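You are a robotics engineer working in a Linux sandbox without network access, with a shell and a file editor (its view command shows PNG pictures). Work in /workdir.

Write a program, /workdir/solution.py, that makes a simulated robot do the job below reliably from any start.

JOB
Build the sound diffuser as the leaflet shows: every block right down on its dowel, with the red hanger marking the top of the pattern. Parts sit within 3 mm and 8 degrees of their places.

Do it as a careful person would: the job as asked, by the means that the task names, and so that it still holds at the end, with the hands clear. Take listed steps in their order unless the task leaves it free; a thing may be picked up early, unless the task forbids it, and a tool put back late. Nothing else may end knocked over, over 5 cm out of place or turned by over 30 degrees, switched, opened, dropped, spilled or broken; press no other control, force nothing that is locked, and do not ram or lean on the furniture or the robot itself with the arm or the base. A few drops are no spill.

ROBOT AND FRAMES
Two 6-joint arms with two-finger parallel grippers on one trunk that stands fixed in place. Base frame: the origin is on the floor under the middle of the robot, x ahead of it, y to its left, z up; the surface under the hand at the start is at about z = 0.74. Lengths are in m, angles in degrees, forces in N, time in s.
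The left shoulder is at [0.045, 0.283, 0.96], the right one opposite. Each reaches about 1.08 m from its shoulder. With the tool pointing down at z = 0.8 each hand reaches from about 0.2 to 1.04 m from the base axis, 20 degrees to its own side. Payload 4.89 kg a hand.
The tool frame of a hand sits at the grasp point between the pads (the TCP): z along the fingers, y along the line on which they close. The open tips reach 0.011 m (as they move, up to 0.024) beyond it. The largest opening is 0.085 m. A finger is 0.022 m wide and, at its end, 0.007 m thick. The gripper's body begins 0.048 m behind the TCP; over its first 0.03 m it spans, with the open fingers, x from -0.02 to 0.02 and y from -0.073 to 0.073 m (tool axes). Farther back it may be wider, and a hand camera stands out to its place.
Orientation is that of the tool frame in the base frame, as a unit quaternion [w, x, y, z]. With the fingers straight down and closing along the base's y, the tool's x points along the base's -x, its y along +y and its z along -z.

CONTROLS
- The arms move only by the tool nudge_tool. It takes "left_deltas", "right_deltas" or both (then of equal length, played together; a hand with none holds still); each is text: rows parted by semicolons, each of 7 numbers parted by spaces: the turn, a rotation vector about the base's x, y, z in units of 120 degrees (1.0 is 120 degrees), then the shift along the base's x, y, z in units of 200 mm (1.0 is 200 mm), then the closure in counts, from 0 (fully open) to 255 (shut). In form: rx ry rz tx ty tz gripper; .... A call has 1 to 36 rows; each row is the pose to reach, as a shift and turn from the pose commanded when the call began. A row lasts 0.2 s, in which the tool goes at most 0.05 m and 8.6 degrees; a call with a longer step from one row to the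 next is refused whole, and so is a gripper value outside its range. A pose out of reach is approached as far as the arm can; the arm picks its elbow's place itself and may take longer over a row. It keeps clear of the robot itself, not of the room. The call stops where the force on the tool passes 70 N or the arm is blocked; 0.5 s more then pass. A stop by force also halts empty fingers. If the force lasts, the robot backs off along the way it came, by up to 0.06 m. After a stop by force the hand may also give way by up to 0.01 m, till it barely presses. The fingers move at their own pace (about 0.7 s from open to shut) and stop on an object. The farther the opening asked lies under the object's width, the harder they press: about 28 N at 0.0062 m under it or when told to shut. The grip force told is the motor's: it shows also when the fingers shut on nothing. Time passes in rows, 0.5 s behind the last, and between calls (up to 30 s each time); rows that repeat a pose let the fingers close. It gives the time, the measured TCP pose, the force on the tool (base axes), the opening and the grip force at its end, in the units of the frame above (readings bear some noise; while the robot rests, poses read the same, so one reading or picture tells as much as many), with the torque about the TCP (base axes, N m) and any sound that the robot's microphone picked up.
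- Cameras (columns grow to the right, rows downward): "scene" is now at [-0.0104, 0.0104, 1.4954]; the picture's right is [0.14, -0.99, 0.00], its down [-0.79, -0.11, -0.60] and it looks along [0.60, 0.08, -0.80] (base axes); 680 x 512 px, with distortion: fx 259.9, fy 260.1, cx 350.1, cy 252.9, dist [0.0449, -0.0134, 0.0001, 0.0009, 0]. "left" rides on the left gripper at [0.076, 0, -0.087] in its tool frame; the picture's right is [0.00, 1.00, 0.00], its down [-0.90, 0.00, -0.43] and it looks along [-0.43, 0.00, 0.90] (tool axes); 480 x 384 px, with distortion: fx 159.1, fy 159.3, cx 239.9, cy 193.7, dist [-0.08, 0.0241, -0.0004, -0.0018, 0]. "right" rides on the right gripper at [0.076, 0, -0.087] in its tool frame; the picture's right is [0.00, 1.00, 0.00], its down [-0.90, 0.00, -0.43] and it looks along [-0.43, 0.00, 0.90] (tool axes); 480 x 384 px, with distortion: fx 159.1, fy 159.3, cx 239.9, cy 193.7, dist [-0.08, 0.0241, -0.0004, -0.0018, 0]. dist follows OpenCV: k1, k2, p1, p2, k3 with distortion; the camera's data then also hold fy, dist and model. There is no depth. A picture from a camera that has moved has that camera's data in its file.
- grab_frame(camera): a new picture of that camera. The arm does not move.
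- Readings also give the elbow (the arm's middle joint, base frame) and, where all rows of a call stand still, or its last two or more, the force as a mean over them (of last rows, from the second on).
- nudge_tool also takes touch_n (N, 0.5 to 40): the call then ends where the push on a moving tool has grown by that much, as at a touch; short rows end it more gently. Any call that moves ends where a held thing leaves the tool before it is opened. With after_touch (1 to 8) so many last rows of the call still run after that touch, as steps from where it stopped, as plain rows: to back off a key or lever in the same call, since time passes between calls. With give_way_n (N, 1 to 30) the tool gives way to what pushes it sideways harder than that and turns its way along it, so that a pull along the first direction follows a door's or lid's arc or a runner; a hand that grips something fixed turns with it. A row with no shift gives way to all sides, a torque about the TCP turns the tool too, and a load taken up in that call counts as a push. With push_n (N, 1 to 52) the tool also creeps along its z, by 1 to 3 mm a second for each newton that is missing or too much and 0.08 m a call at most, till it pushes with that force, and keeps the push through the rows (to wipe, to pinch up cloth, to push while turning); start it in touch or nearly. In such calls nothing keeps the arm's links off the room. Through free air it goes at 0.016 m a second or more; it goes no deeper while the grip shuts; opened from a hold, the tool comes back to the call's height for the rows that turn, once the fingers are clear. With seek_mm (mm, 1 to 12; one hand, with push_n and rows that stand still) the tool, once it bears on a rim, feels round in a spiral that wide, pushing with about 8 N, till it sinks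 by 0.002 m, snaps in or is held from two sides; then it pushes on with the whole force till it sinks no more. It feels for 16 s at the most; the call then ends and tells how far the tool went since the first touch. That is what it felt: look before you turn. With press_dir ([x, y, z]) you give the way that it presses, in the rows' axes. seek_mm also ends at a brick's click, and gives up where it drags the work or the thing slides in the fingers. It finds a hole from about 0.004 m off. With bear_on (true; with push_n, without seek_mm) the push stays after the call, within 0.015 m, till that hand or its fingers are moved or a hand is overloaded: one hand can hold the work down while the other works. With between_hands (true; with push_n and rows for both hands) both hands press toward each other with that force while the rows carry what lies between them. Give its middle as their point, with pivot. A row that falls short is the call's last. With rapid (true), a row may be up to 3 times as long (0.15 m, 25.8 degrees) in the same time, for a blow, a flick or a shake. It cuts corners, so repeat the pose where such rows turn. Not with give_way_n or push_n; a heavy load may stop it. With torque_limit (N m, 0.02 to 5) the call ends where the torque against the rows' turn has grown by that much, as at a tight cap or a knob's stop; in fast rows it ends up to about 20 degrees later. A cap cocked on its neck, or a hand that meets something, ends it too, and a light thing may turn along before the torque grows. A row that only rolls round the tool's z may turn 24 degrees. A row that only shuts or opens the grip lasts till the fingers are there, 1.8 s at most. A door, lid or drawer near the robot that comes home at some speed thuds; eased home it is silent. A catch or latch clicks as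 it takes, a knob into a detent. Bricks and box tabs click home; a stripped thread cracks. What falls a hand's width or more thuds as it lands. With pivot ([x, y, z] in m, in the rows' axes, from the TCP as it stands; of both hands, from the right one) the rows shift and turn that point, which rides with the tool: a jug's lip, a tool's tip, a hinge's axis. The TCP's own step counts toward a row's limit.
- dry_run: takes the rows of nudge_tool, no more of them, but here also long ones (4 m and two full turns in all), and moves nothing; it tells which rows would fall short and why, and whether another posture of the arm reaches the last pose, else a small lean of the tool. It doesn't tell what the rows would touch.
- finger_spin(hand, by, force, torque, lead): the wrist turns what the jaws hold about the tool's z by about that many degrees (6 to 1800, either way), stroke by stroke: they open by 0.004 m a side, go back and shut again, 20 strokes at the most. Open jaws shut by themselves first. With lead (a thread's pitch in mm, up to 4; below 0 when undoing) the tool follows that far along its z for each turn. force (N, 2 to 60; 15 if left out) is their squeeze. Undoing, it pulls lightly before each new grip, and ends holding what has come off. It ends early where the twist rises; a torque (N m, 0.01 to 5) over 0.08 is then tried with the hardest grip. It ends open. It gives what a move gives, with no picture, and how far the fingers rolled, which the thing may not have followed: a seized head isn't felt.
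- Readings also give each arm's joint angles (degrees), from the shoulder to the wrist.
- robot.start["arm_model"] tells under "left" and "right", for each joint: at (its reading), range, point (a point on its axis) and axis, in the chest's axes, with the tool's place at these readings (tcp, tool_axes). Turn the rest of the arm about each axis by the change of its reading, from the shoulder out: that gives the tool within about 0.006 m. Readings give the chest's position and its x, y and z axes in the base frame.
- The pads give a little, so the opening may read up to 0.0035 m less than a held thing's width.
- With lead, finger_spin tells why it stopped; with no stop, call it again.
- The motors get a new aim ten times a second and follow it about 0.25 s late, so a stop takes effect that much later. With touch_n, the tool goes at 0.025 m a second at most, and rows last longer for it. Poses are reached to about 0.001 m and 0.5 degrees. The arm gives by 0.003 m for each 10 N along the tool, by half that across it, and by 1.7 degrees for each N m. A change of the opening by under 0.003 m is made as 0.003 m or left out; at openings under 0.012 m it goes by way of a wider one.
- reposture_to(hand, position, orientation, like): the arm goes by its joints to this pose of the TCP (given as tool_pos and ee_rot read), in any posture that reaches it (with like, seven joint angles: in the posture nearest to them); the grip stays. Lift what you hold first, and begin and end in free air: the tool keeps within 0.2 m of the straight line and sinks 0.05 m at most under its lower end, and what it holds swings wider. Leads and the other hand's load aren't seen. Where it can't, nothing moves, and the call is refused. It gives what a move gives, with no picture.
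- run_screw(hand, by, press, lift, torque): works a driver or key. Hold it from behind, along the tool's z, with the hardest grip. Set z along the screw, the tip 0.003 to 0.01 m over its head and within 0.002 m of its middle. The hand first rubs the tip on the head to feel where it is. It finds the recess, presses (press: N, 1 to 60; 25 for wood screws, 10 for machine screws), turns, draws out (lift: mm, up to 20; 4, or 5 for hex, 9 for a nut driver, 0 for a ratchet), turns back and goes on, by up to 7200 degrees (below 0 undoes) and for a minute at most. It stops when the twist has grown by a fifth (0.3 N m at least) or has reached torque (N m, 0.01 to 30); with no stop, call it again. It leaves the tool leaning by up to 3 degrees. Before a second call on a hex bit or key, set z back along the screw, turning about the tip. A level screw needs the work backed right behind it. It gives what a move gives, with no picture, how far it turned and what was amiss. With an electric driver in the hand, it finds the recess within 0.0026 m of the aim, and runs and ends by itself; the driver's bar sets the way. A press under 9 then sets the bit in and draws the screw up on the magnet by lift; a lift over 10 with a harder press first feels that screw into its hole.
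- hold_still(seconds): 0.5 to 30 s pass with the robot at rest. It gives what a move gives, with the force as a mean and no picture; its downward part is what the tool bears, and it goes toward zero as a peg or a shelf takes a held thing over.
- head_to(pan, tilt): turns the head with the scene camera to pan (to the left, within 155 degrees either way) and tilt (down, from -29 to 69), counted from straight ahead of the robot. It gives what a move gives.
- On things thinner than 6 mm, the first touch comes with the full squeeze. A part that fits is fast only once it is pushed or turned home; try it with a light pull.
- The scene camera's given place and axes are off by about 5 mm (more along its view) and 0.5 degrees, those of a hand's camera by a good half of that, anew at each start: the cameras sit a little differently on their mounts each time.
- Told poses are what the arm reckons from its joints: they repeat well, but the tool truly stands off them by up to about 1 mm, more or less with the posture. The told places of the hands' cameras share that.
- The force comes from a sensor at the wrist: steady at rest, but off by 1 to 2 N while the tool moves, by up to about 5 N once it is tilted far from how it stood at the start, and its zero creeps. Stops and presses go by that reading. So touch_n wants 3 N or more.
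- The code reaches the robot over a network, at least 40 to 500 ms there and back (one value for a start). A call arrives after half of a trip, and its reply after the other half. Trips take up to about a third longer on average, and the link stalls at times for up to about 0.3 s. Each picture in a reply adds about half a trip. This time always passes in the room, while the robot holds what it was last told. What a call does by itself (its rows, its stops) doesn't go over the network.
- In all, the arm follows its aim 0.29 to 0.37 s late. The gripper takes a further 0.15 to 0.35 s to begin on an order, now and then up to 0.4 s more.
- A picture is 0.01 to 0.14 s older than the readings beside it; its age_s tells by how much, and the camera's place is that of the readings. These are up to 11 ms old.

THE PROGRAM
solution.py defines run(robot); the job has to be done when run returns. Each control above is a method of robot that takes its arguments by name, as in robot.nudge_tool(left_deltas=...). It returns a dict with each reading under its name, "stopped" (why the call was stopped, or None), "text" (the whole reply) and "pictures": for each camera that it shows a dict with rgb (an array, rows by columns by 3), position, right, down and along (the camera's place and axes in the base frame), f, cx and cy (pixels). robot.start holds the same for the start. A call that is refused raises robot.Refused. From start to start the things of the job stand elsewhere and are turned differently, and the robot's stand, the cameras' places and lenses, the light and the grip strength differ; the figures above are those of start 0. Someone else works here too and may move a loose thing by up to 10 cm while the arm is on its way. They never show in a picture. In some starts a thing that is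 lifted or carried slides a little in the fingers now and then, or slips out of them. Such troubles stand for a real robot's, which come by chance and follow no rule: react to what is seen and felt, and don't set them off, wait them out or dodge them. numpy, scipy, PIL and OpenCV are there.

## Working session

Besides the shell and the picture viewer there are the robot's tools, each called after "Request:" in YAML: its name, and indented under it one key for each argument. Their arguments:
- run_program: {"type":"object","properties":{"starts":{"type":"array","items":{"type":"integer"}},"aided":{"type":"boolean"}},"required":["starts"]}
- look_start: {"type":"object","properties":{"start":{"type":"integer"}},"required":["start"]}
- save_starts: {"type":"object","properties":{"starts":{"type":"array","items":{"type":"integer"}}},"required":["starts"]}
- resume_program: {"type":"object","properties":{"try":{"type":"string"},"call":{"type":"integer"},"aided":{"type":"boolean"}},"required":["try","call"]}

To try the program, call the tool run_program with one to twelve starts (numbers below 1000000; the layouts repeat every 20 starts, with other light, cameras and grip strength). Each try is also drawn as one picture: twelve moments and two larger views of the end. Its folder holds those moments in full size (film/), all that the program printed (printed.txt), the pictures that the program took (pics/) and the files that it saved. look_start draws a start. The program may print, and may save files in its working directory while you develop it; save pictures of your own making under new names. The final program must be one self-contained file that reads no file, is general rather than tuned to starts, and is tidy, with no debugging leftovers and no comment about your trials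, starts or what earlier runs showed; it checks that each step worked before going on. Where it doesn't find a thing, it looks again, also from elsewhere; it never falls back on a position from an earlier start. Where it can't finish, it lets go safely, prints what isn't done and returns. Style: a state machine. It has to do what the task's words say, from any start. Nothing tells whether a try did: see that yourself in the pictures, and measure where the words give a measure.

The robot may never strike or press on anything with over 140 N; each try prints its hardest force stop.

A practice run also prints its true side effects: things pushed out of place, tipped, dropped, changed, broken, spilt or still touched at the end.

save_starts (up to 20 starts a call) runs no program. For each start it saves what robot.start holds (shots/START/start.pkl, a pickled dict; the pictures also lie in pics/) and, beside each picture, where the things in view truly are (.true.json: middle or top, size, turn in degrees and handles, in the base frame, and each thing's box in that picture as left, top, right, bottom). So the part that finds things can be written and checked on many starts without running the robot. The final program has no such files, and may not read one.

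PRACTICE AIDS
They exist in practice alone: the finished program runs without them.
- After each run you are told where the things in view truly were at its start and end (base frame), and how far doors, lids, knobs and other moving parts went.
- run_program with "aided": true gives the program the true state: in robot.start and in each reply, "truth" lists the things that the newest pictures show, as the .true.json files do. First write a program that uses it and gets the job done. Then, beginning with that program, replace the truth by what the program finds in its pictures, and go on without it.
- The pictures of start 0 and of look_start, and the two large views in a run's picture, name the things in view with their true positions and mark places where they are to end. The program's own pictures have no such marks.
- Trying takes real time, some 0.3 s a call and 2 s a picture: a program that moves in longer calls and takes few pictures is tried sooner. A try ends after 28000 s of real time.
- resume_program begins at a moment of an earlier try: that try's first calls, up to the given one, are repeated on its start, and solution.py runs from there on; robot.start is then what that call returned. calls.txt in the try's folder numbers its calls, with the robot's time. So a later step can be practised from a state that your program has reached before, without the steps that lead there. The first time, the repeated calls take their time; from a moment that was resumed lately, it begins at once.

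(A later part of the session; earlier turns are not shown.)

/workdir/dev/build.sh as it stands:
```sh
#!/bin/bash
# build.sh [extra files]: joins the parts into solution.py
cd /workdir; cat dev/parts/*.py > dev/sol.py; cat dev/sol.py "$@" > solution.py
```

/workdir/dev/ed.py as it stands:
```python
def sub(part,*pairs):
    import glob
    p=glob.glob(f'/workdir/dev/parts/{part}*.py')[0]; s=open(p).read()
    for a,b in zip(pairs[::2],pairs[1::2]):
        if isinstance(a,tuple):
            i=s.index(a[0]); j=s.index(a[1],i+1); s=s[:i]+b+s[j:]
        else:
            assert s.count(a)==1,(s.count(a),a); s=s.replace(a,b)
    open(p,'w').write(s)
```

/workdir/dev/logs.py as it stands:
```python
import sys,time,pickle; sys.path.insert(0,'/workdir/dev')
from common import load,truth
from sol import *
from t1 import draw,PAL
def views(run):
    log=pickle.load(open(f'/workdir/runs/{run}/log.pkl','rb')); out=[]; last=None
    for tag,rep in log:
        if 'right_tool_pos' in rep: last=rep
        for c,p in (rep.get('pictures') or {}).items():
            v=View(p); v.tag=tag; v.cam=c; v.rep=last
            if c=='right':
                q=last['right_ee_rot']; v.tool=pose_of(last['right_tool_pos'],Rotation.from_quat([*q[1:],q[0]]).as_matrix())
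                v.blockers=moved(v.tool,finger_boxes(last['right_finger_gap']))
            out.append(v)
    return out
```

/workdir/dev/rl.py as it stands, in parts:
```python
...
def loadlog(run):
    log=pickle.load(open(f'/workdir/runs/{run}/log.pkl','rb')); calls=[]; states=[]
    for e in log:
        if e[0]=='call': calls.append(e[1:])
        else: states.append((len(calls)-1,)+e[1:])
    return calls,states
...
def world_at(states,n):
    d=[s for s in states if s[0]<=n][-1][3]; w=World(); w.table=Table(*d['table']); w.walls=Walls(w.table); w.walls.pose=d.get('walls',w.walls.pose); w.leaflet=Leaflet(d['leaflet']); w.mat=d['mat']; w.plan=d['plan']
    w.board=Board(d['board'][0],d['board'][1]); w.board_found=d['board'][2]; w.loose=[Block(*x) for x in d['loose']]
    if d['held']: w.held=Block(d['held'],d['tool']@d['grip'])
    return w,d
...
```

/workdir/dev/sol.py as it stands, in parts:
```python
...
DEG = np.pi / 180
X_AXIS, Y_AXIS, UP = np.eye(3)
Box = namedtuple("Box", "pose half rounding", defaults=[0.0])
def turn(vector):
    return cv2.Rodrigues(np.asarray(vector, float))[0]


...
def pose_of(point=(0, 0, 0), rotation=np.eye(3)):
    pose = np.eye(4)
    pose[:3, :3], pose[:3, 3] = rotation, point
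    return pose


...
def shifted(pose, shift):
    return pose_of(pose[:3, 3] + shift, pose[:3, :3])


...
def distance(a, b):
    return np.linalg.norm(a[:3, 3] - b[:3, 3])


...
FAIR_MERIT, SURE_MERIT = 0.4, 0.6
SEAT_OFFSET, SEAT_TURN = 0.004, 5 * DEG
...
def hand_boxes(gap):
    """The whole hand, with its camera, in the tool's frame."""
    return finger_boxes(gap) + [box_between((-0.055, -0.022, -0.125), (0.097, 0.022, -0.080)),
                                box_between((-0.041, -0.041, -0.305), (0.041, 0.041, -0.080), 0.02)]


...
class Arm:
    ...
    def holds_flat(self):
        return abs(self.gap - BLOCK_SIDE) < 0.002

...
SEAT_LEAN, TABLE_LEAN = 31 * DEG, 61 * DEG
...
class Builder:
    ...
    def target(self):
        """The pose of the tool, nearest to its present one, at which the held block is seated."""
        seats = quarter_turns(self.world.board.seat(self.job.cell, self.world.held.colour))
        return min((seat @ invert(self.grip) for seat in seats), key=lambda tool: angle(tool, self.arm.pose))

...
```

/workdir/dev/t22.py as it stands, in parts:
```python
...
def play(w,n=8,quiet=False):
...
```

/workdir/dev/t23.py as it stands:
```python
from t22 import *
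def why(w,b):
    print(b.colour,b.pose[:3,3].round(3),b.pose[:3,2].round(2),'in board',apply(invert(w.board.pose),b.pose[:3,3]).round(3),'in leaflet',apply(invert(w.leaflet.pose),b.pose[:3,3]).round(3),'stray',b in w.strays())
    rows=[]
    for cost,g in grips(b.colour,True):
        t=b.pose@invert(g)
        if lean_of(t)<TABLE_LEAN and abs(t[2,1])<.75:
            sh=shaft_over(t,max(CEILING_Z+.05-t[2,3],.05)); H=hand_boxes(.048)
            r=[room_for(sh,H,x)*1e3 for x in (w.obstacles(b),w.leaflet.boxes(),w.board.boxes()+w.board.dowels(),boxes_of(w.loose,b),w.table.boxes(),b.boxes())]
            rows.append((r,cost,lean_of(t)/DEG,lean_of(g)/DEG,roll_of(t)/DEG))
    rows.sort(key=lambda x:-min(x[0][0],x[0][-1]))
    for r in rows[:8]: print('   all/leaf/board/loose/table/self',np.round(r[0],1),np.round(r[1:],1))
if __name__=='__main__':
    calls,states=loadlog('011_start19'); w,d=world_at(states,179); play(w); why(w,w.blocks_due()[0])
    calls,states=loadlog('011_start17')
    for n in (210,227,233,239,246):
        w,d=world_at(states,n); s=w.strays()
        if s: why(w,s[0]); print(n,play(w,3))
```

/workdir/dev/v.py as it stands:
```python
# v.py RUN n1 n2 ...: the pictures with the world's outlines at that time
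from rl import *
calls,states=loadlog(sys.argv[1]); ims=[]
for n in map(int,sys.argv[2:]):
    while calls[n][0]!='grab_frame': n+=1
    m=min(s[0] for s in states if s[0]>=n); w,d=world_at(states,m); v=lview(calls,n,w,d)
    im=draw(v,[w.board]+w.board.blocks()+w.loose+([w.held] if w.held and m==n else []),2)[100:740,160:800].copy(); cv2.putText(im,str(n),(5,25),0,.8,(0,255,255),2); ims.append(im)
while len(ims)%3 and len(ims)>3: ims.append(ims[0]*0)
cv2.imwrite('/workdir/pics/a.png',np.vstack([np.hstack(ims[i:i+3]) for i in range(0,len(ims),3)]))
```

```bash
cd /workdir/dev; python - <<'E'
from ed import sub
sub('3','return pose_of(grip[:3, 3] * (1, 0, 1), turn(change) @ grip[:3, :3])','''middle = np.clip(grip[:3, 3], (-1, -FINGER_PLAY, -1), (1, FINGER_PLAY, 1))
    return pose_of(middle, turn(change) @ grip[:3, :3])''',
'SEAT_OFFSET, SEAT_TURN = 0.004, 5 * DEG\n','SEAT_OFFSET, SEAT_TURN = 0.004, 5 * DEG\nFINGER_PLAY = 0.0015  # how far off the middle the fingers may hold a block\n')
sub('5','''SEAT_LEAN, TABLE_LEAN''','''SLIDE = 0.010  # how far a block may slide in the fingers before it is gripped anew
SEAT_LEAN, TABLE_LEAN''')
sub('6',('''        """The hand and what it holds, in the tool's frame."""''','''        return hand_boxes(max'''),
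'''        """The hand and what it holds, with room for that to slide, in the tool's frame."""
        if self.world.held:
            load = [Box(shifted(self.grip, slide * UP), self.world.held.half) for slide in (0, SLIDE)]
            return hand_boxes(self.arm.gap) + load
''',
'(0, 0.006, 8 * DEG, 0.12)]','(0, 0.006, 8 * DEG, 0.28)]','0.3 * DEG, 0.06) for','0.3 * DEG, 0.1) for','best = FAIR_MERIT, expected','best = 0.1, expected',
'np.where(across, 0.0003, shift)','np.where(across, 0.0005, shift)',
'merit = support - handicap - 8 * distance(block.pose, expected)','merit = support ** 2 - handicap - 14 * distance(block.pose, expected)',
'''        if cell is None or not self.arm.holds_flat() or self.failed_inserts > 2:
''','''        well_held = self.arm.holds_flat() and distance(self.grip, self.job.grip) < SLIDE
        if cell is None or not well_held or self.failed_inserts > 2:
''','np.linalg.norm((self.target() - tool)[:2, 3]) < 0.006','distance(self.target(), tool) < 0.005')
E
./build.sh; (OMP_NUM_THREADS=1 timeout 560 python t30.py 1 30 & OMP_NUM_THREADS=1 timeout 560 python t30.py 2 30; wait) 2>&1 | cut -c1-250
```

```text
True 26 50 white 180 [ 0.711 -0.288] -174 ['seat', 'or^[ 0.74 -0.14] l0/0', 'bl^[ 0.75 -0.01] l0/0', 'wh-[ 0.67 -0.29] l45/45', 'wh^[ 0.7  -0.24] l45/45', 'seat']
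Counter({True: 30, 'moves2': 15, 'moves1': 8, 'moves0': 4, 'moves3': 2, 'moves4': 1}) [1.10169411 1.87418108 4.9335866 ]
Counter({True: 30, 'moves2': 18, 'moves1': 8, 'moves3': 2, 'moves0': 2}) [1.26343942 1.82290368 3.37834406]
```

```bash
cd /workdir/dev; OMP_NUM_THREADS=1 python - <<'E'
from t22 import *
import glob
seen=set()
for f in sorted(glob.glob('../runs/01*_start*/log.pkl'),reverse=True):
    run=f.split('/')[2]; s=int(run.split('start')[1])
    if s%20 in seen: continue
    calls,states=loadlog(run); n=[s for s in states if s[1]=='CHOOSE'][0][0]; w,d=world_at(states,n); seen.add(s%20); res=[]
    while w.loose:
        ok,out,t=play(w,14); res+=[o for o in out if o!='seat']
        if not ok: break
    print(s%20,len(w.board.filled),res)
E
./build.sh dev/rec.py
```

```text
8 16 ['br^[ 0.79 -0.15] l38/38']
15 16 []
14 16 []
13 16 []
12 16 []
11 16 []
10 16 []
9 16 []
7 16 []
6 16 []
4 16 ['or^[ 0.46 -0.06] l52/52']
3 16 []
19 16 []
18 16 []
17 16 []
16 16 []
```

```bash
cd /workdir/dev; python story.py 012_start24 | cut -c1-150 | head -14
```

```text
FIND_SCENE CALIBRATE:PPPP SURVEY:PPP READ_LEAFLET 
19 wh(0.352 0.009 0.752 z1.00 e3 t0)>(0, 1) l0 A G C I:TT!P R 
32 wh(0.492 -0.057 0.753 z1.00 e3 t0)>(1, 2) l0 A G C I:TT!P R 
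45 wh(0.714 -0.255 0.752 z1.00 e2 t0)>(2, 0) l0 A G C I:T!T!P R 
58 wh(0.598 -0.181 0.753 z1.00 e2 t0)>(3, 3) l0 A G C I:T!T!P R 
71 or(0.759 -0.325 0.765 z1.00 e2 t0)>(0, 3) l0 A G C I:T!T!P R 
84 or(0.607 -0.274 0.765 z1.00 e1 t0)>(1, 1) l0 A G C I:TT!P R 
97 or(0.390 0.108 0.765 z1.00 e1 t0)>(2, 2) l15 A G C I:TT!P R 
110 or(0.430 0.159 0.765 z1.00 e1 t0)>T l53 A G C D:PT! R 
121 or(0.456 -0.058 0.765 z1.00 e1 t0)>(3, 0) l0 A G C I:T!T!P R 
134 bl(0.862 -0.206 0.777 z1.00 e1 t0)>(0, 0) l0 A G C I:TT!P R 
147 bl(0.471 0.204 0.777 z1.00 e1 t0)>(1, 3) l0 A G C I:T!T!P R 
160 bl(0.437 0.054 0.778 z1.00 e1 t0)>(2, 1) l0 A G C I:TT!P R 
173 bl(0.739 -0.141 0.778 z1.00 e1 t0)>(3, 2) l0 A G C I:TT!P R 
```

Request:
run_program:
  starts: [40,41,42,43,44,45,46,47,68,49,50,51]

```text
start 40: the program ran to its end; ended at 602 s after 239 calls; force stops 0; side effects: none; picture: runs/015_start40/film.png
truly, at the start (base frame, m): diffuser board middle [0.631, 0.07, 0.756], turned -47.0 degrees; diffuser block middle [0.354, 0.096, 0.752], turned -179.0 degrees; diffuser block middle [0.724, -0.252, 0.752], turned 57.0 degrees; diffuser block middle [0.568, -0.143, 0.752], turned 162.0 degrees; diffuser block middle [0.284, 0.14, 0.752], turned 45.0 degrees; diffuser block middle [0.636, -0.207, 0.765], turned -77.0 degrees; diffuser block middle [0.42, 0.13, 0.765], turned 156.0 degrees; diffuser block middle [0.798, -0.142, 0.765], turned -42.0 degrees; diffuser block middle [0.429, 0.269, 0.765], turned -127.0 degrees; diffuser block middle [0.457, -0.011, 0.777], turned -37.0 degrees; diffuser block middle [0.691, -0.09, 0.777], turned -127.0 degrees; diffuser block middle [0.82, -0.05, 0.777], turned -51.0 degrees; diffuser block middle [0.575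, 0.22, 0.777], turned -56.0 degrees; diffuser block middle [0.5, 0.19, 0.79], turned -46.0 degrees; diffuser block middle [0.521, 0.263, 0.79], turned -99.0 degrees; diffuser block middle [0.761, 0.005, 0.79], turned -112.0 degrees
truly, at the end (base frame, m): diffuser board middle [0.631, 0.07, 0.756], turned -47.0 degrees; diffuser block middle [0.617, -0.024, 0.772], turned 132.0 degrees; diffuser block middle [0.566, 0.091, 0.772], turned 133.0 degrees; diffuser block middle [0.649, 0.06, 0.772], turned 133.0 degrees; diffuser block middle [0.652, 0.116, 0.772], turned 43.0 degrees; diffuser block middle [0.706, 0.058, 0.785], turned -137.0 degrees; diffuser block middle [0.622, 0.089, 0.785], turned 133.0 degrees; diffuser block middle [0.62, 0.033, 0.785], turned -48.0 degrees; diffuser block middle [0.536, 0.065, 0.785], turned -137.0 degrees; diffuser block middle [0.625, 0.146, 0.797], turned -47.0 degrees; diffuser block middle [0.676, 0.03, 0.797], turned -137.0 degrees; diffuser block middle [0.593, 0.062, 0.797], turned -47.0 degrees; diffuser block middle [0.591, 0.005, 0.797], turned -47.0 degrees; diffuser block middle [0.679, 0.087, 0.81], turned -47.0 degrees; diffuser block middle [0.595, 0.118, 0.81], turned -137.0 degrees; diffuser block middle [0.647, 0.003, 0.81], turned -137.0 degrees
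Done: all blocks are on their dowels. [] real 847s calls 240

start 41: the program ran to its end; ended at 496 s after 236 calls; force stops 0; side effects: none; picture: runs/015_start41/film.png
truly, at the start (base frame, m): diffuser board middle [0.648, -0.039, 0.756], turned -49.0 degrees; diffuser block middle [0.409, -0.066, 0.752], turned 48.0 degrees; diffuser block middle [0.741, -0.364, 0.752], turned -159.0 degrees; diffuser block middle [0.543, -0.244, 0.752], turned -46.0 degrees; diffuser block middle [0.304, 0.013, 0.752], turned 162.0 degrees; diffuser block middle [0.641, -0.263, 0.765], turned -120.0 degrees; diffuser block middle [0.427, 0.017, 0.765], turned -158.0 degrees; diffuser block middle [0.829, -0.264, 0.765], turned -66.0 degrees; diffuser block middle [0.436, 0.119, 0.765], turned 11.0 degrees; diffuser block middle [0.497, -0.154, 0.777], turned 14.0 degrees; diffuser block middle [0.747, -0.141, 0.777], turned -43.0 degrees; diffuser block middle [0.923, -0.25, 0.777], turned -128.0 degrees; diffuser block middle [0.508, 0.171, 0.777], turned 140.0 degrees; diffuser block middle [0.531, 0.046, 0.79], turned -18.0 degrees; diffuser block middle [0.599, 0.13, 0.79], turned -63.0 degrees; diffuser block middle [0.803, -0.097, 0.79], turned -67.0 degrees
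truly, at the end (base frame, m): diffuser board middle [0.648, -0.039, 0.756], turned -49.0 degrees; diffuser block middle [0.669, 0.006, 0.772], turned 41.0 degrees; diffuser block middle [0.583, -0.016, 0.772], turned -49.0 degrees; diffuser block middle [0.631, -0.133, 0.772], turned -49.0 degrees; diffuser block middle [0.665, -0.05, 0.772], turned 131.0 degrees; diffuser block middle [0.635, -0.076, 0.785], turned -139.0 degrees; diffuser block middle [0.722, -0.055, 0.785], turned -139.0 degrees; diffuser block middle [0.639, -0.02, 0.785], turned -49.0 degrees; diffuser block middle [0.553, -0.042, 0.785], turned -50.0 degrees; diffuser block middle [0.643, 0.036, 0.797], turned 41.0 degrees; diffuser block middle [0.691, -0.081, 0.797], turned -49.0 degrees; diffuser block middle [0.608, -0.046, 0.797], turned -139.0 degrees; diffuser block middle [0.605, -0.102, 0.797], turned 131.0 degrees; diffuser block middle [0.661, -0.106, 0.81], turned -49.0 degrees; diffuser block middle [0.695, -0.024, 0.81], turned -49.0 degrees; diffuser block middle [0.613, 0.01, 0.81], turned -50.0 degrees
Done: all blocks are on their dowels. [] real 771s calls 237

start 42: the program ran to its end; ended at 537 s after 242 calls; force stops 0; side effects: none; picture: runs/015_start42/film.png
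truly, at the start (base frame, m): diffuser board middle [0.692, -0.001, 0.756], turned -45.0 degrees; diffuser block middle [0.511, -0.022, 0.752], turned -50.0 degrees; diffuser block middle [0.764, -0.314, 0.752], turned -177.0 degrees; diffuser block middle [0.572, -0.201, 0.752], turned 137.0 degrees; diffuser block middle [0.358, -0.006, 0.752], turned 34.0 degrees; diffuser block middle [0.662, -0.243, 0.765], turned -149.0 degrees; diffuser block middle [0.408, 0.053, 0.765], turned -96.0 degrees; diffuser block middle [0.814, -0.261, 0.765], turned 55.0 degrees; diffuser block middle [0.514, 0.073, 0.765], turned -158.0 degrees; diffuser block middle [0.495, -0.117, 0.777], turned 120.0 degrees; diffuser block middle [0.79, -0.141, 0.777], turned -47.0 degrees; diffuser block middle [0.837, -0.179, 0.777], turned -43.0 degrees; diffuser block middle [0.588, 0.262, 0.777], turned -170.0 degrees; diffuser block middle [0.582, 0.118, 0.79], turned -148.0 degrees; diffuser block middle [0.62, 0.174, 0.79], turned 20.0 degrees; diffuser block middle [0.851, -0.032, 0.79], turned 98.0 degrees
truly, at the end (base frame, m): diffuser board middle [0.692, 0.0, 0.756], turned -45.0 degrees; diffuser block middle [0.711, -0.01, 0.772], turned -45.0 degrees; diffuser block middle [0.683, -0.095, 0.772], turned -135.0 degrees; diffuser block middle [0.626, 0.018, 0.772], turned 134.0 degrees; diffuser block middle [0.711, 0.046, 0.772], turned 45.0 degrees; diffuser block middle [0.683, 0.018, 0.785], turned -136.0 degrees; diffuser block middle [0.683, -0.038, 0.785], turned -136.0 degrees; diffuser block middle [0.598, -0.01, 0.785], turned 44.0 degrees; diffuser block middle [0.768, -0.011, 0.785], turned -135.0 degrees; diffuser block middle [0.683, 0.075, 0.797],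 turned 134.0 degrees; diffuser block middle [0.654, -0.01, 0.797], turned -45.0 degrees; diffuser block middle [0.739, -0.039, 0.797], turned -46.0 degrees; diffuser block middle [0.654, -0.067, 0.797], turned 135.0 degrees; diffuser block middle [0.739, 0.018, 0.81], turned -135.0 degrees; diffuser block middle [0.711, -0.067, 0.81], turned 45.0 degrees; diffuser block middle [0.654, 0.046, 0.81], turned 133.0 degrees
Done: all blocks are on their dowels. [] real 847s calls 243

start 43: the program ran to its end; ended at 522 s after 241 calls; force stops 0; side effects: none; picture: runs/015_start43/film.png
truly, at the start (base frame, m): diffuser board middle [0.765, -0.005, 0.756], turned -41.0 degrees; diffuser block middle [0.518, -0.062, 0.752], turned 21.0 degrees; diffuser block middle [0.766, -0.309, 0.752], turned -25.0 degrees; diffuser block middle [0.911, -0.163, 0.752], turned -50.0 degrees; diffuser block middle [0.534, 0.105, 0.752], turned -77.0 degrees; diffuser block middle [0.653, -0.194, 0.765], turned -5.0 degrees; diffuser block middle [0.498, 0.042, 0.765], turned 124.0 degrees; diffuser block middle [0.881, -0.29, 0.765], turned 135.0 degrees; diffuser block middle [0.59, 0.169, 0.765], turned -168.0 degrees; diffuser block middle [0.573, 0.012, 0.777], turned -157.0 degrees; diffuser block middle [0.836, -0.14, 0.777], turned -77.0 degrees; diffuser block middle [0.93, -0.237, 0.777], turned -66.0 degrees; diffuser block middle [0.644, 0.223, 0.777], turned -141.0 degrees; diffuser block middle [0.652, 0.085, 0.79], turned -51.0 degrees; diffuser block middle [0.699, 0.187, 0.79], turned -64.0 degrees; diffuser block middle [0.915, -0.074, 0.79], turned 36.0 degrees
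truly, at the end (base frame, m): diffuser board middle [0.765, -0.005, 0.756], turned -41.0 degrees; diffuser block middle [0.78, 0.042, 0.772], turned 49.0 degrees; diffuser block middle [0.784, -0.014, 0.772], turned -42.0 degrees; diffuser block middle [0.698, 0.009, 0.772], turned -42.0 degrees; diffuser block middle [0.761, -0.101, 0.772], turned -132.0 degrees; diffuser block middle [0.754, 0.013, 0.785], turned 49.0 degrees; diffuser block middle [0.84, -0.01, 0.785], turned 138.0 degrees; diffuser block middle [0.671, -0.021, 0.785], turned 139.0 degrees; diffuser block middle [0.757, -0.044, 0.785], turned 139.0 degrees; diffuser block middle [0.814, -0.04, 0.797], turned -131.0 degrees; diffuser block middle [0.751, 0.069, 0.797], turned -42.0 degrees; diffuser block middle [0.728, -0.018, 0.797], turned -41.0 degrees; diffuser block middle [0.731, -0.074, 0.797], turned -131.0 degrees; diffuser block middle [0.811, 0.016, 0.81], turned -131.0 degrees; diffuser block middle [0.724, 0.039, 0.81], turned -42.0 degrees; diffuser block middle [0.787, -0.07, 0.81], turned 49.0 degrees
Done: all blocks are on their dowels. [] real 734s calls 242

start 44: the program ran to its end; ended at 573 s after 244 calls; force stops 0; side effects: none; picture: runs/015_start44/film.png
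truly, at the start (base frame, m): diffuser board middle [0.647, 0.014, 0.756], turned -47.0 degrees; diffuser block middle [0.49, -0.055, 0.752], turned 170.0 degrees; diffuser block middle [0.713, -0.253, 0.752], turned -41.0 degrees; diffuser block middle [0.596, -0.18, 0.752], turned -20.0 degrees; diffuser block middle [0.35, 0.012, 0.752], turned 29.0 degrees; diffuser block middle [0.606, -0.273, 0.765], turned 155.0 degrees; diffuser block middle [0.389, 0.108, 0.765], turned -75.0 degrees; diffuser block middle [0.758, -0.324, 0.765], turned -83.0 degrees; diffuser block middle [0.429, 0.159, 0.765], turned -54.0 degrees; diffuser block middle [0.437, 0.054, 0.777], turned -72.0 degrees; diffuser block middle [0.739, -0.142, 0.777], turned -27.0 degrees; diffuser block middle [0.861, -0.205, 0.777], turned -170.0 degrees; diffuser block middle [0.471, 0.205, 0.777], turned 57.0 degrees; diffuser block middle [0.476, 0.106, 0.79], turned -49.0 degrees; diffuser block middle [0.572, 0.15, 0.79], turned -137.0 degrees; diffuser block middle [0.807, -0.04, 0.79], turned 85.0 degrees
truly, at the end (base frame, m): diffuser board middle [0.647, 0.014, 0.756], turned -47.0 degrees; diffuser block middle [0.666, 0.003, 0.772], turned 133.0 degrees; diffuser block middle [0.581, 0.034, 0.772], turned -47.0 degrees; diffuser block middle [0.634, -0.081, 0.772], turned -47.0 degrees; diffuser block middle [0.668, 0.06, 0.772], turned 43.0 degrees; diffuser block middle [0.638, 0.032, 0.785], turned -137.0 degrees; diffuser block middle [0.636, -0.024, 0.785], turned -137.0 degrees; diffuser block middle [0.722, 0.001, 0.785], turned -47.0 degrees; diffuser block middle [0.552, 0.007, 0.785], turned -47.0 degrees; diffuser block middle [0.609, 0.005, 0.797], turned -47.0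 degrees; diffuser block middle [0.607, -0.051, 0.797], turned -47.0 degrees; diffuser block middle [0.641, 0.089, 0.797], turned -138.0 degrees; diffuser block middle [0.692, -0.026, 0.797], turned 43.0 degrees; diffuser block middle [0.695, 0.03, 0.81], turned -48.0 degrees; diffuser block middle [0.611, 0.061, 0.81], turned -138.0 degrees; diffuser block middle [0.663, -0.054, 0.81], turned 133.0 degrees
Done: all blocks are on their dowels. [] real 854s calls 245

start 45: the program ran to its end; ended at 619 s after 248 calls; force stops 0; side effects: none; picture: runs/015_start45/film.png
truly, at the start (base frame, m): diffuser board middle [0.692, -0.001, 0.756], turned -45.0 degrees; diffuser block middle [0.512, -0.084, 0.752], turned -27.0 degrees; diffuser block middle [0.738, -0.31, 0.752], turned 128.0 degrees; diffuser block middle [0.755, -0.139, 0.752], turned 14.0 degrees; diffuser block middle [0.466, -0.018, 0.752], turned 2.0 degrees; diffuser block middle [0.671, -0.249, 0.765], turned -67.0 degrees; diffuser block middle [0.445, 0.117, 0.765], turned -120.0 degrees; diffuser block middle [0.9, -0.232, 0.765], turned -78.0 degrees; diffuser block middle [0.509, 0.163, 0.765], turned -45.0 degrees; diffuser block middle [0.52, 0.036, 0.777], turned -78.0 degrees; diffuser block middle [0.814, -0.096, 0.777], turned 60.0 degrees; diffuser block middle [0.826, -0.206, 0.777], turned -43.0 degrees; diffuser block middle [0.549, 0.207, 0.777], turned -136.0 degrees; diffuser block middle [0.589, 0.099, 0.79], turned 123.0 degrees; diffuser block middle [0.664, 0.156, 0.79], turned 136.0 degrees; diffuser block middle [0.9, -0.121, 0.79], turned -29.0 degrees
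truly, at the end (base frame, m): diffuser board middle [0.689, 0.0, 0.756], turned -45.0 degrees; diffuser block middle [0.708, -0.01, 0.772], turned -45.0 degrees; diffuser block middle [0.623, 0.019, 0.772], turned 136.0 degrees; diffuser block middle [0.68, -0.094, 0.772], turned 45.0 degrees; diffuser block middle [0.708, 0.047, 0.772], turned -44.0 degrees; diffuser block middle [0.68, -0.038, 0.785], turned -45.0 degrees; diffuser block middle [0.68, 0.019, 0.785], turned -135.0 degrees; diffuser block middle [0.764, -0.01, 0.785], turned -45.0 degrees; diffuser block middle [0.594, -0.01, 0.785], turned -45.0 degrees; diffuser block middle [0.736, -0.038, 0.797], turned -135.0 degrees; diffuser block middle [0.651, -0.066, 0.797], turned 45.0 degrees; diffuser block middle [0.651, -0.01, 0.797], turned -45.0 degrees; diffuser block middle [0.679, 0.076, 0.797], turned -135.0 degrees; diffuser block middle [0.736, 0.019, 0.81], turned 135.0 degrees; diffuser block middle [0.651, 0.047, 0.81], turned 135.0 degrees; diffuser block middle [0.708, -0.066, 0.81], turned -45.0 degrees
Done: all blocks are on their dowels. [] real 858s calls 249

start 46: the program ran to its end; ended at 587 s after 262 calls; force stops 0; side effects: none; picture: runs/015_start46/film.png
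truly, at the start (base frame, m): diffuser board middle [0.601, -0.069, 0.756], turned -48.0 degrees; diffuser block middle [0.39, 0.011, 0.752], turned -46.0 degrees; diffuser block middle [0.694, -0.397, 0.752], turned 109.0 degrees; diffuser block middle [0.689, -0.227, 0.752], turned 83.0 degrees; diffuser block middle [0.306, 0.043, 0.752], turned 117.0 degrees; diffuser block middle [0.641, -0.304, 0.765], turned -33.0 degrees; diffuser block middle [0.372, 0.117, 0.765], turned -32.0 degrees; diffuser block middle [0.74, -0.331, 0.765], turned -99.0 degrees; diffuser block middle [0.424, 0.179, 0.765], turned -80.0 degrees; diffuser block middle [0.451, -0.015, 0.777], turned -41.0 degrees; diffuser block middle [0.816, -0.193, 0.777], turned -162.0 degrees; diffuser block middle [0.772, -0.266, 0.777], turned 139.0 degrees; diffuser block middle [0.541, 0.164, 0.777], turned 33.0 degrees; diffuser block middle [0.484, 0.087, 0.79], turned -111.0 degrees; diffuser block middle [0.637, 0.143, 0.79], turned -41.0 degrees; diffuser block middle [0.812, -0.079, 0.79], turned -177.0 degrees
truly, at the end (base frame, m): diffuser board middle [0.597, -0.073, 0.756], turned -46.0 degrees; diffuser block middle [0.586, -0.167, 0.772], turned -45.0 degrees; diffuser block middle [0.531, -0.054, 0.772], turned 134.0 degrees; diffuser block middle [0.615, -0.083, 0.772], turned 134.0 degrees; diffuser block middle [0.616, -0.026, 0.772], turned 134.0 degrees; diffuser block middle [0.587, -0.054, 0.785], turned -46.0 degrees; diffuser block middle [0.671, -0.083, 0.785], turned -45.0 degrees; diffuser block middle [0.502, -0.082, 0.785], turned -47.0 degrees; diffuser block middle [0.587, -0.111, 0.785], turned -136.0 degrees; diffuser block middle [0.559, -0.083, 0.797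], turned -46.0 degrees; diffuser block middle [0.643, -0.111, 0.797], turned -136.0 degrees; diffuser block middle [0.558, -0.139, 0.797], turned 134.0 degrees; diffuser block middle [0.588, 0.002, 0.797], turned 44.0 degrees; diffuser block middle [0.615, -0.139, 0.81], turned -135.0 degrees; diffuser block middle [0.559, -0.026, 0.81], turned -46.0 degrees; diffuser block middle [0.643, -0.055, 0.81], turned -136.0 degrees
Done: all blocks are on their dowels. [] real 838s calls 263

start 47: the program ran to its end; ended at 534 s after 246 calls; force stops 0; side effects: none; picture: runs/015_start47/film.png
truly, at the start (base frame, m): diffuser board middle [0.674, -0.043, 0.756], turned -44.0 degrees; diffuser block middle [0.468, -0.077, 0.752], turned 123.0 degrees; diffuser block middle [0.638, -0.241, 0.752], turned -22.0 degrees; diffuser block middle [0.763, -0.159, 0.752], turned -16.0 degrees; diffuser block middle [0.376, 0.032, 0.752], turned 36.0 degrees; diffuser block middle [0.766, -0.247, 0.765], turned 138.0 degrees; diffuser block middle [0.454, 0.055, 0.765], turned -13.0 degrees; diffuser block middle [0.865, -0.287, 0.765], turned -11.0 degrees; diffuser block middle [0.533, 0.194, 0.765], turned -113.0 degrees; diffuser block middle [0.516, 0.013, 0.777], turned -128.0 degrees; diffuser block middle [0.824, -0.108, 0.777], turned 102.0 degrees; diffuser block middle [0.863, -0.173, 0.777], turned 19.0 degrees; diffuser block middle [0.587, 0.244, 0.777], turned 147.0 degrees; diffuser block middle [0.561, 0.11, 0.79], turned -45.0 degrees; diffuser block middle [0.622, 0.149, 0.79], turned 113.0 degrees; diffuser block middle [0.878, -0.053, 0.79], turned -31.0 degrees
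truly, at the end (base frame, m): diffuser board middle [0.674, -0.043, 0.756], turned -44.0 degrees; diffuser block middle [0.693, -0.052, 0.772], turned 136.0 degrees; diffuser block middle [0.666, -0.138, 0.772], turned -44.0 degrees; diffuser block middle [0.607, -0.026, 0.772], turned -44.0 degrees; diffuser block middle [0.691, 0.004, 0.772], turned 46.0 degrees; diffuser block middle [0.664, -0.025, 0.785], turned 137.0 degrees; diffuser block middle [0.665, -0.081, 0.785], turned -44.0 degrees; diffuser block middle [0.749, -0.051, 0.785], turned 46.0 degrees; diffuser block middle [0.58, -0.055, 0.785], turned -134.0 degrees; diffuser block middle [0.722, -0.08, 0.797], turned -134.0 degrees; diffuser block middle [0.636, -0.054, 0.797], turned 136.0 degrees; diffuser block middle [0.638, -0.11, 0.797], turned 47.0 degrees; diffuser block middle [0.663, 0.031, 0.797], turned 136.0 degrees; diffuser block middle [0.72, -0.024, 0.81], turned -44.0 degrees; diffuser block middle [0.635, 0.003, 0.81], turned 136.0 degrees; diffuser block middle [0.694, -0.109, 0.81], turned -44.0 degrees
Done: all blocks are on their dowels. [] real 749s calls 247

start 68: the program ran to its end; ended at 605 s after 252 calls; force stops 0; side effects: none; picture: runs/015_start68/film.png
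truly, at the start (base frame, m): diffuser board middle [0.644, 0.017, 0.756], turned -45.0 degrees; diffuser block middle [0.477, -0.063, 0.752], turned 6.0 degrees; diffuser block middle [0.727, -0.305, 0.752], turned -51.0 degrees; diffuser block middle [0.557, -0.115, 0.752], turned 111.0 degrees; diffuser block middle [0.368, 0.06, 0.752], turned 98.0 degrees; diffuser block middle [0.686, -0.247, 0.765], turned 163.0 degrees; diffuser block middle [0.396, 0.155, 0.765], turned 160.0 degrees; diffuser block middle [0.815, -0.146, 0.765], turned -71.0 degrees; diffuser block middle [0.52, 0.265, 0.765], turned 115.0 degrees; diffuser block middle [0.476, 0.087, 0.777], turned -151.0 degrees; diffuser block middle [0.763, -0.09, 0.777], turned 179.0 degrees; diffuser block middle [0.964, -0.148, 0.777], turned -15.0 degrees; diffuser block middle [0.6, 0.317, 0.777], turned 77.0 degrees; diffuser block middle [0.541, 0.125, 0.79], turned -72.0 degrees; diffuser block middle [0.602, 0.188, 0.79], turned -56.0 degrees; diffuser block middle [0.837, -0.067, 0.79], turned 64.0 degrees
truly, at the end (base frame, m): diffuser board middle [0.644, 0.017, 0.756], turned -45.0 degrees; diffuser block middle [0.662, 0.007, 0.772], turned 45.0 degrees; diffuser block middle [0.633, -0.077, 0.772], turned -45.0 degrees; diffuser block middle [0.663, 0.063, 0.772], turned 135.0 degrees; diffuser block middle [0.578, 0.036, 0.772], turned 45.0 degrees; diffuser block middle [0.719, 0.006, 0.785], turned -135.0 degrees; diffuser block middle [0.634, 0.036, 0.785], turned 135.0 degrees; diffuser block middle [0.549, 0.008, 0.785], turned -45.0 degrees; diffuser block middle [0.634, -0.021, 0.785], turned 135.0 degrees; diffuser block middle [0.635, 0.092, 0.797], turned -135.0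 degrees; diffuser block middle [0.69, -0.021, 0.797], turned -135.0 degrees; diffuser block middle [0.605, -0.049, 0.797], turned 45.0 degrees; diffuser block middle [0.605, 0.007, 0.797], turned 45.0 degrees; diffuser block middle [0.606, 0.064, 0.81], turned -45.0 degrees; diffuser block middle [0.691, 0.035, 0.81], turned -45.0 degrees; diffuser block middle [0.662, -0.05, 0.81], turned 45.0 degrees
Done: all blocks are on their dowels. [] real 823s calls 253

start 49: the program ran to its end; ended at 696 s after 335 calls; force stops 0; side effects: none; picture: runs/015_start49/film.png
truly, at the start (base frame, m): diffuser board middle [0.63, 0.009, 0.756], turned -42.0 degrees; diffuser block middle [0.359, -0.058, 0.752], turned 122.0 degrees; diffuser block middle [0.665, -0.361, 0.752], turned 154.0 degrees; diffuser block middle [0.627, -0.285, 0.752], turned -93.0 degrees; diffuser block middle [0.322, 0.036, 0.752], turned -36.0 degrees; diffuser block middle [0.584, -0.174, 0.765], turned -24.0 degrees; diffuser block middle [0.411, -0.015, 0.765], turned 52.0 degrees; diffuser block middle [0.733, -0.309, 0.765], turned 91.0 degrees; diffuser block middle [0.433, 0.163, 0.765], turned -55.0 degrees; diffuser block middle [0.503, -0.153, 0.777], turned 109.0 degrees; diffuser block middle [0.739, -0.112, 0.777], turned -67.0 degrees; diffuser block middle [0.797, -0.195, 0.777], turned -15.0 degrees; diffuser block middle [0.359, 0.143, 0.777], turned -16.0 degrees; diffuser block middle [0.5, 0.109, 0.79], turned -134.0 degrees; diffuser block middle [0.555, 0.148, 0.79], turned -124.0 degrees; diffuser block middle [0.8, -0.07, 0.79], turned -64.0 degrees
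truly, at the end (base frame, m): diffuser board middle [0.63, 0.009, 0.756], turned -42.0 degrees; diffuser block middle [0.563, 0.024, 0.772], turned 139.0 degrees; diffuser block middle [0.625, -0.086, 0.772], turned 138.0 degrees; diffuser block middle [0.646, 0.057, 0.772], turned -41.0 degrees; diffuser block middle [0.649, 0.0, 0.772], turned -42.0 degrees; diffuser block middle [0.623, -0.029, 0.785], turned -42.0 degrees; diffuser block middle [0.62, 0.027, 0.785], turned 48.0 degrees; diffuser block middle [0.706, 0.004, 0.785], turned 138.0 degrees; diffuser block middle [0.536, -0.006, 0.785], turned -42.0 degrees; diffuser block middle [0.617, 0.084, 0.797], turned 48.0 degrees; diffuser block middle [0.679, -0.026, 0.797], turned -41.0 degrees; diffuser block middle [0.596, -0.059, 0.797], turned -132.0 degrees; diffuser block middle [0.593, -0.003, 0.797], turned -42.0 degrees; diffuser block middle [0.652, -0.056, 0.81], turned -132.0 degrees; diffuser block middle [0.59, 0.053, 0.81], turned -131.0 degrees; diffuser block middle [0.676, 0.03, 0.81], turned -42.0 degrees
Done: all blocks are on their dowels. [] real 956s calls 336

start 50: the program ran to its end; ended at 528 s after 234 calls; force stops 0; side effects: none; picture: runs/015_start50/film.png
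truly, at the start (base frame, m): diffuser board middle [0.627, 0.027, 0.756], turned -43.0 degrees; diffuser block middle [0.37, -0.038, 0.752], turned -83.0 degrees; diffuser block middle [0.689, -0.303, 0.752], turned -157.0 degrees; diffuser block middle [0.602, -0.19, 0.752], turned 123.0 degrees; diffuser block middle [0.322, 0.034, 0.752], turned -12.0 degrees; diffuser block middle [0.566, -0.269, 0.765], turned 52.0 degrees; diffuser block middle [0.348, 0.107, 0.765], turned -42.0 degrees; diffuser block middle [0.752, -0.16, 0.765], turned 66.0 degrees; diffuser block middle [0.424, 0.161, 0.765], turned -41.0 degrees; diffuser block middle [0.521, -0.114, 0.777], turned 98.0 degrees; diffuser block middle [0.707, -0.086, 0.777], turned 46.0 degrees; diffuser block middle [0.78, -0.29, 0.777], turned -52.0 degrees; diffuser block middle [0.462, 0.209, 0.777], turned -53.0 degrees; diffuser block middle [0.433, 0.042, 0.79], turned -77.0 degrees; diffuser block middle [0.491, 0.107, 0.79], turned -23.0 degrees; diffuser block middle [0.785, -0.061, 0.79], turned -59.0 degrees
truly, at the end (base frame, m): diffuser board middle [0.628, 0.027, 0.756], turned -43.0 degrees; diffuser block middle [0.561, 0.043, 0.772], turned -42.0 degrees; diffuser block middle [0.646, 0.017, 0.772], turned -133.0 degrees; diffuser block middle [0.645, 0.074, 0.772], turned 137.0 degrees; diffuser block middle [0.621, -0.068, 0.772], turned -44.0 degrees; diffuser block middle [0.619, -0.011, 0.785], turned 47.0 degrees; diffuser block middle [0.703, 0.019, 0.785], turned -43.0 degrees; diffuser block middle [0.617, 0.045, 0.785], turned 46.0 degrees; diffuser block middle [0.533, 0.014, 0.785], turned -43.0 degrees; diffuser block middle [0.675, -0.009, 0.797], turned 137.0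 degrees; diffuser block middle [0.591, -0.04, 0.797], turned 47.0 degrees; diffuser block middle [0.59, 0.016, 0.797], turned -43.0 degrees; diffuser block middle [0.615, 0.101, 0.797], turned -43.0 degrees; diffuser block middle [0.648, -0.039, 0.81], turned -134.0 degrees; diffuser block middle [0.562, -0.013, 0.81], turned -43.0 degrees; diffuser block middle [0.674, 0.047, 0.81], turned -43.0 degrees
Done: all blocks are on their dowels. [] real 776s calls 235

start 51: the program ran to its end; ended at 524 s after 250 calls; force stops 0; side effects: none; picture: runs/015_start51/film.png
truly, at the start (base frame, m): diffuser board middle [0.601, -0.009, 0.756], turned -135.0 degrees; diffuser block middle [0.397, -0.024, 0.752], turned -51.0 degrees; diffuser block middle [0.706, -0.273, 0.752], turned 141.0 degrees; diffuser block middle [0.76, -0.196, 0.752], turned 131.0 degrees; diffuser block middle [0.351, 0.044, 0.752], turned 75.0 degrees; diffuser block middle [0.617, -0.225, 0.765], turned -104.0 degrees; diffuser block middle [0.385, 0.136, 0.765], turned 48.0 degrees; diffuser block middle [0.784, -0.303, 0.765], turned 179.0 degrees; diffuser block middle [0.463, 0.224, 0.765], turned -63.0 degrees; diffuser block middle [0.447, 0.078, 0.777], turned -93.0 degrees; diffuser block middle [0.785, -0.106, 0.777], turned -37.0 degrees; diffuser block middle [0.841, -0.2, 0.777], turned 42.0 degrees; diffuser block middle [0.537, 0.278, 0.777], turned -32.0 degrees; diffuser block middle [0.526, 0.14, 0.79], turned 135.0 degrees; diffuser block middle [0.66, 0.145, 0.79], turned -141.0 degrees; diffuser block middle [0.826, -0.06, 0.79], turned 44.0 degrees
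truly, at the end (base frame, m): diffuser board middle [0.601, -0.008, 0.756], turned -135.0 degrees; diffuser block middle [0.591, -0.027, 0.772], turned -45.0 degrees; diffuser block middle [0.506, 0.002, 0.772], turned 135.0 degrees; diffuser block middle [0.62, 0.058, 0.772], turned 135.0 degrees; diffuser block middle [0.647, -0.027, 0.772], turned 44.0 degrees; diffuser block middle [0.62, 0.001, 0.785], turned -45.0 degrees; diffuser block middle [0.592, 0.086, 0.785], turned 45.0 degrees; diffuser block middle [0.591, -0.083, 0.785], turned -135.0 degrees; diffuser block middle [0.563, 0.002, 0.785], turned -45.0 degrees; diffuser block middle [0.535, 0.03, 0.797], turned -136.0 degrees; diffuser block middle [0.591, 0.03, 0.797], turned -45.0 degrees; diffuser block middle [0.563, -0.055, 0.797], turned 45.0 degrees; diffuser block middle [0.676, 0.001, 0.797], turned -45.0 degrees; diffuser block middle [0.619, -0.055, 0.81], turned 135.0 degrees; diffuser block middle [0.648, 0.029, 0.81], turned -135.0 degrees; diffuser block middle [0.535, -0.026, 0.81], turned 45.0 degrees
Done: all blocks are on their dowels. [] real 731s calls 251
```

```bash
cd /workdir/dev; for s in 40 41 42 43 44 45 46 47 68 49 50 51; do echo "== $s $(cat ../runs/015_start$s/out.txt | tr '\n' '|')"; python story.py 015_start$s | grep -Ev 'l[0-9]+ A G C I:T!?T!?P R $' | grep -Ev 'INSPECT:PPP $|FINISH $' | cut -c1-200; done
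```

```text
== 40 Done: all blocks are on their dowels.|
FIND_SCENE CALIBRATE:PPPP SURVEY:PPP READ_LEAFLET 
164 bl(0.574 0.220 0.777 z1.00)>(3, 2) l8 A G C I:T!PS!P R 
== 41 Done: all blocks are on their dowels.|
FIND_SCENE CALIBRATE:PPPP SURVEY:PPPP READ_LEAFLET 
== 42 Done: all blocks are on their dowels.|
FIND_SCENE CALIBRATE:PPPP SURVEY:PPPPP READ_LEAFLET 
193 br(0.851 -0.033 0.790 z1.00)>(1, 0) l0 A G C C I:T!PSP R 
== 43 Done: all blocks are on their dowels.|
FIND_SCENE CALIBRATE:PPPP SURVEY:PPP READ_LEAFLET 
32 wh(0.765 -0.310 0.753 z1.00)>(1, 2) l0 A G:T SURVEY wh(0.740 -0.265 0.753 z1.00) 
== 44 Done: all blocks are on their dowels.|
FIND_SCENE CALIBRATE:PPPP SURVEY:PP READ_LEAFLET 
109 or(0.428 0.158 0.765 z1.00)>T l53 A G C D:PT! R 
== 45 Done: all blocks are on their dowels.|
FIND_SCENE CALIBRATE:PPPP SURVEY:PPPPP READ_LEAFLET 
38 wh(0.513 -0.083 0.753 z1.00)>(1, 2) l0 A G C I:T!T!PS!P R 
118 or(0.500 0.176 0.760 z-0.00)>T l53 A 
120 SURVEY or(0.509 0.162 0.765 z1.00) 
== 46 The brown block has slipped out of the fingers.|Done: all blocks are on their dowels.|
FIND_SCENE CALIBRATE:PPPP SURVEY:PP READ_LEAFLET 
30 wh(0.690 -0.227 0.753 z1.00)>(1, 2) l0 A G C I:T!T!PS!P R 
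97 or(0.425 0.179 0.765 z1.00)>(2, 2) l0 A G:T SURVEY:PP or(0.358 0.105 0.765 z1.00) 
119 or(0.742 -0.331 0.765 z1.00)>(3, 0) l0 A G C I:T!T!PSP R 
186 br(0.813 -0.078 0.790 z1.00)>(0, 2) l0 A G C:! DROP SURVEY br(0.818 -0.078 0.790 z1.00) 
== 47 Done: all blocks are on their dowels.|
FIND_SCENE CALIBRATE:PPPP SURVEY:PP READ_LEAFLET READ_LEAFLET 
46 wh(0.639 -0.242 0.753 z1.00)>(2, 0) l0 A G:T SURVEY:PP wh(0.724 -0.200 0.753 z1.00) 
== 68 Done: all blocks are on their dowels.|
FIND_SCENE CALIBRATE:PPPP SURVEY:PP READ_LEAFLET 
56 wh(0.726 -0.306 0.753 z1.00)>(3, 3) l0 A G:T SURVEY wh(0.774 -0.378 0.753 z1.00) 
219 br(1.029 -0.031 0.790 z1.00)>T l45 A G C D:PT! R 
== 49 The blue block has slipped out of the fingers.|The blue block has slipped out of the fingers.|Done: all blocks are on their dowels.|
FIND_SCENE CALIBRATE:PPPP SURVEY:PP READ_LEAFLET 
44 wh(0.357 -0.061 0.753 z1.00)>(2, 0) l0 A 
46 SURVEY wh(0.358 -0.061 0.753 z1.00) 
113 br(0.498 0.106 0.790 z1.00)>T l0 A G C D:PT! R 
124 or(0.418 0.171 0.759 z0.13)>T l30 A 
126 SURVEY or(0.431 0.162 0.765 z1.00) 
141 bl(0.502 -0.154 0.778 z1.00)>(0, 0) l0 A G C C SURVEY br(0.398 0.026 0.790 z1.00) C I:TT!P R 
171 bl(0.798 -0.196 0.777 z1.00)>(2, 1) l0 A G C:! DROP SURVEY:PP bl(0.855 -0.213 0.759 z-0.00) 
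205 bl(0.855 -0.213 0.759 z-0.00)>T l45 A 
207 bl(0.853 -0.213 0.760 z0.00)>T l0 A G C D:! DROP SURVEY:PPP bl(0.824 -0.237 0.760 z0.00) 
228 bl(0.824 -0.237 0.760 z0.00)>T l30 A G C D:PT! R 
239 bl(0.812 -0.239 0.778 z-1.00)>T l45 A G C D:PT! R 
250 bl(0.755 -0.239 0.760 z0.00)>T l45 A G C D:PT! R 
261 bl(0.755 -0.239 0.778 z1.00)>(3, 2) l0 A G C C I:TT!P R 
== 50 Done: all blocks are on their dowels.|
FIND_SCENE CALIBRATE:PPPP SURVEY:PPP READ_LEAFLET 
== 51 The brown block has slipped out of the fingers.|Done: all blocks are on their dowels.|
FIND_SCENE CALIBRATE:PPPP SURVEY:PP READ_LEAFLET 
56 wh(0.707 -0.273 0.753 z1.00)>(3, 3) l0 A G C C I:TT!P R 
214 br(0.924 -0.085 0.790 z1.00)>(3, 1) l8 A G C:! DROP SURVEY br(0.772 -0.025 0.790 z1.00) 
```

View /workdir/runs/015_start49/film.png

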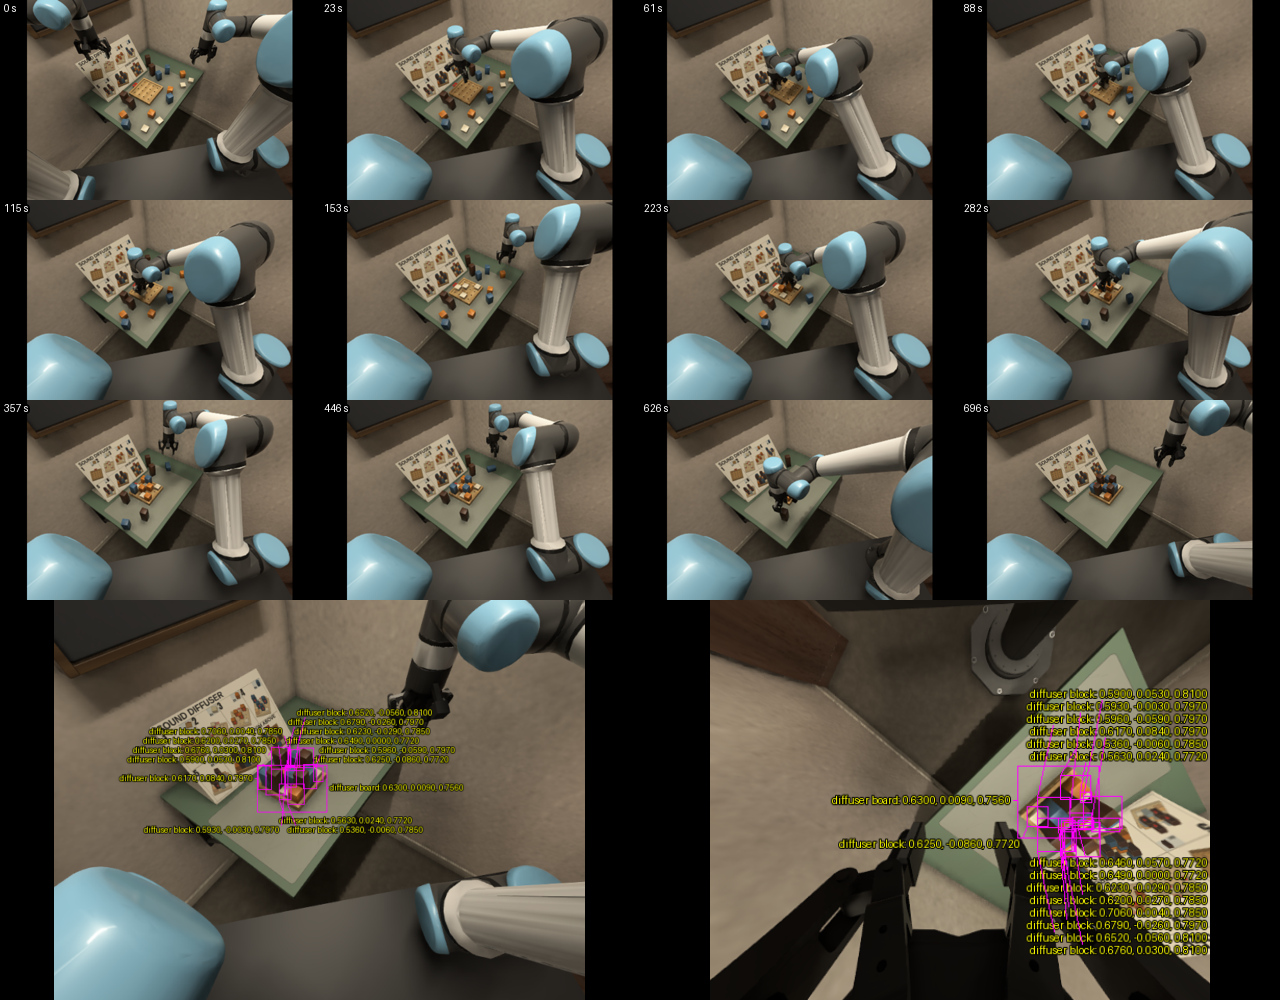

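```bash
cd /workdir/dev; python - <<'E'
from rl import *
for run,p in (('015_start45',(0.509,0.163)),('015_start49',(0.433,0.163))):
    calls,states=loadlog(run); last=None
    for n,s,nx,d in states:
        for c,q in d['loose']:
            if c=='orange' and np.linalg.norm(q[:2,3]-p)<.03 and (last is None or distance(q,last)>.001): print(run,n,s,q[:3,3].round(3),q[:3,2].round(2)); last=q
    print([n for n,c in enumerate(calls[:30]) if c[0]=='grab_frame'],[(s[0],s[1]) for s in states[:5]])
E
python story.py 015_start49 | head -3 | cut -c1-100; sed -i 's/\[100:740,160:800\]/[:768:1,:960:1]/' v.py; python v.py 015_start49 13 15; sed -i 's/\[:768:1,:960:1\]/[100:740,160:800]/' v.py
```

```text
015_start45 23 SURVEY [0.5   0.176 0.76 ] [-0.7   0.71 -0.  ]
015_start45 123 SURVEY [0.509 0.162 0.765] [ 0. -0.  1.]
015_start45 126 APPROACH [0.51  0.163 0.765] [-0. -0.  1.]
[3, 5, 7, 9, 11, 13, 15, 18, 20, 23, 25, 27] [(3, 'FIND_SCENE'), (11, 'CALIBRATE'), (23, 'SURVEY'), (25, 'READ_LEAFLET'), (25, 'CHOOSE')]
015_start49 15 SURVEY [0.418 0.171 0.759] [ 0.64 -0.76  0.13]
015_start49 128 SURVEY [0.431 0.162 0.765] [ 0. -0.  1.]
015_start49 130 APPROACH [0.433 0.162 0.765] [ 0. -0.  1.]
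[3, 5, 7, 9, 11, 13, 15, 18, 20, 23, 25, 28] [(3, 'FIND_SCENE'), (11, 'CALIBRATE'), (15, 'SURVEY'), (18, 'READ_LEAFLET'), (18, 'CHOOSE')]
FIND_SCENE CALIBRATE:PPPP SURVEY:PP READ_LEAFLET 
18 wh(0.628 -0.287 0.752 z1.00)>(0, 1) l0 A G C I:TT!P R 
31 wh(0.321 0.033 0.753 z1.00)>(1, 2) l0 A G C I:TT!P R 
```

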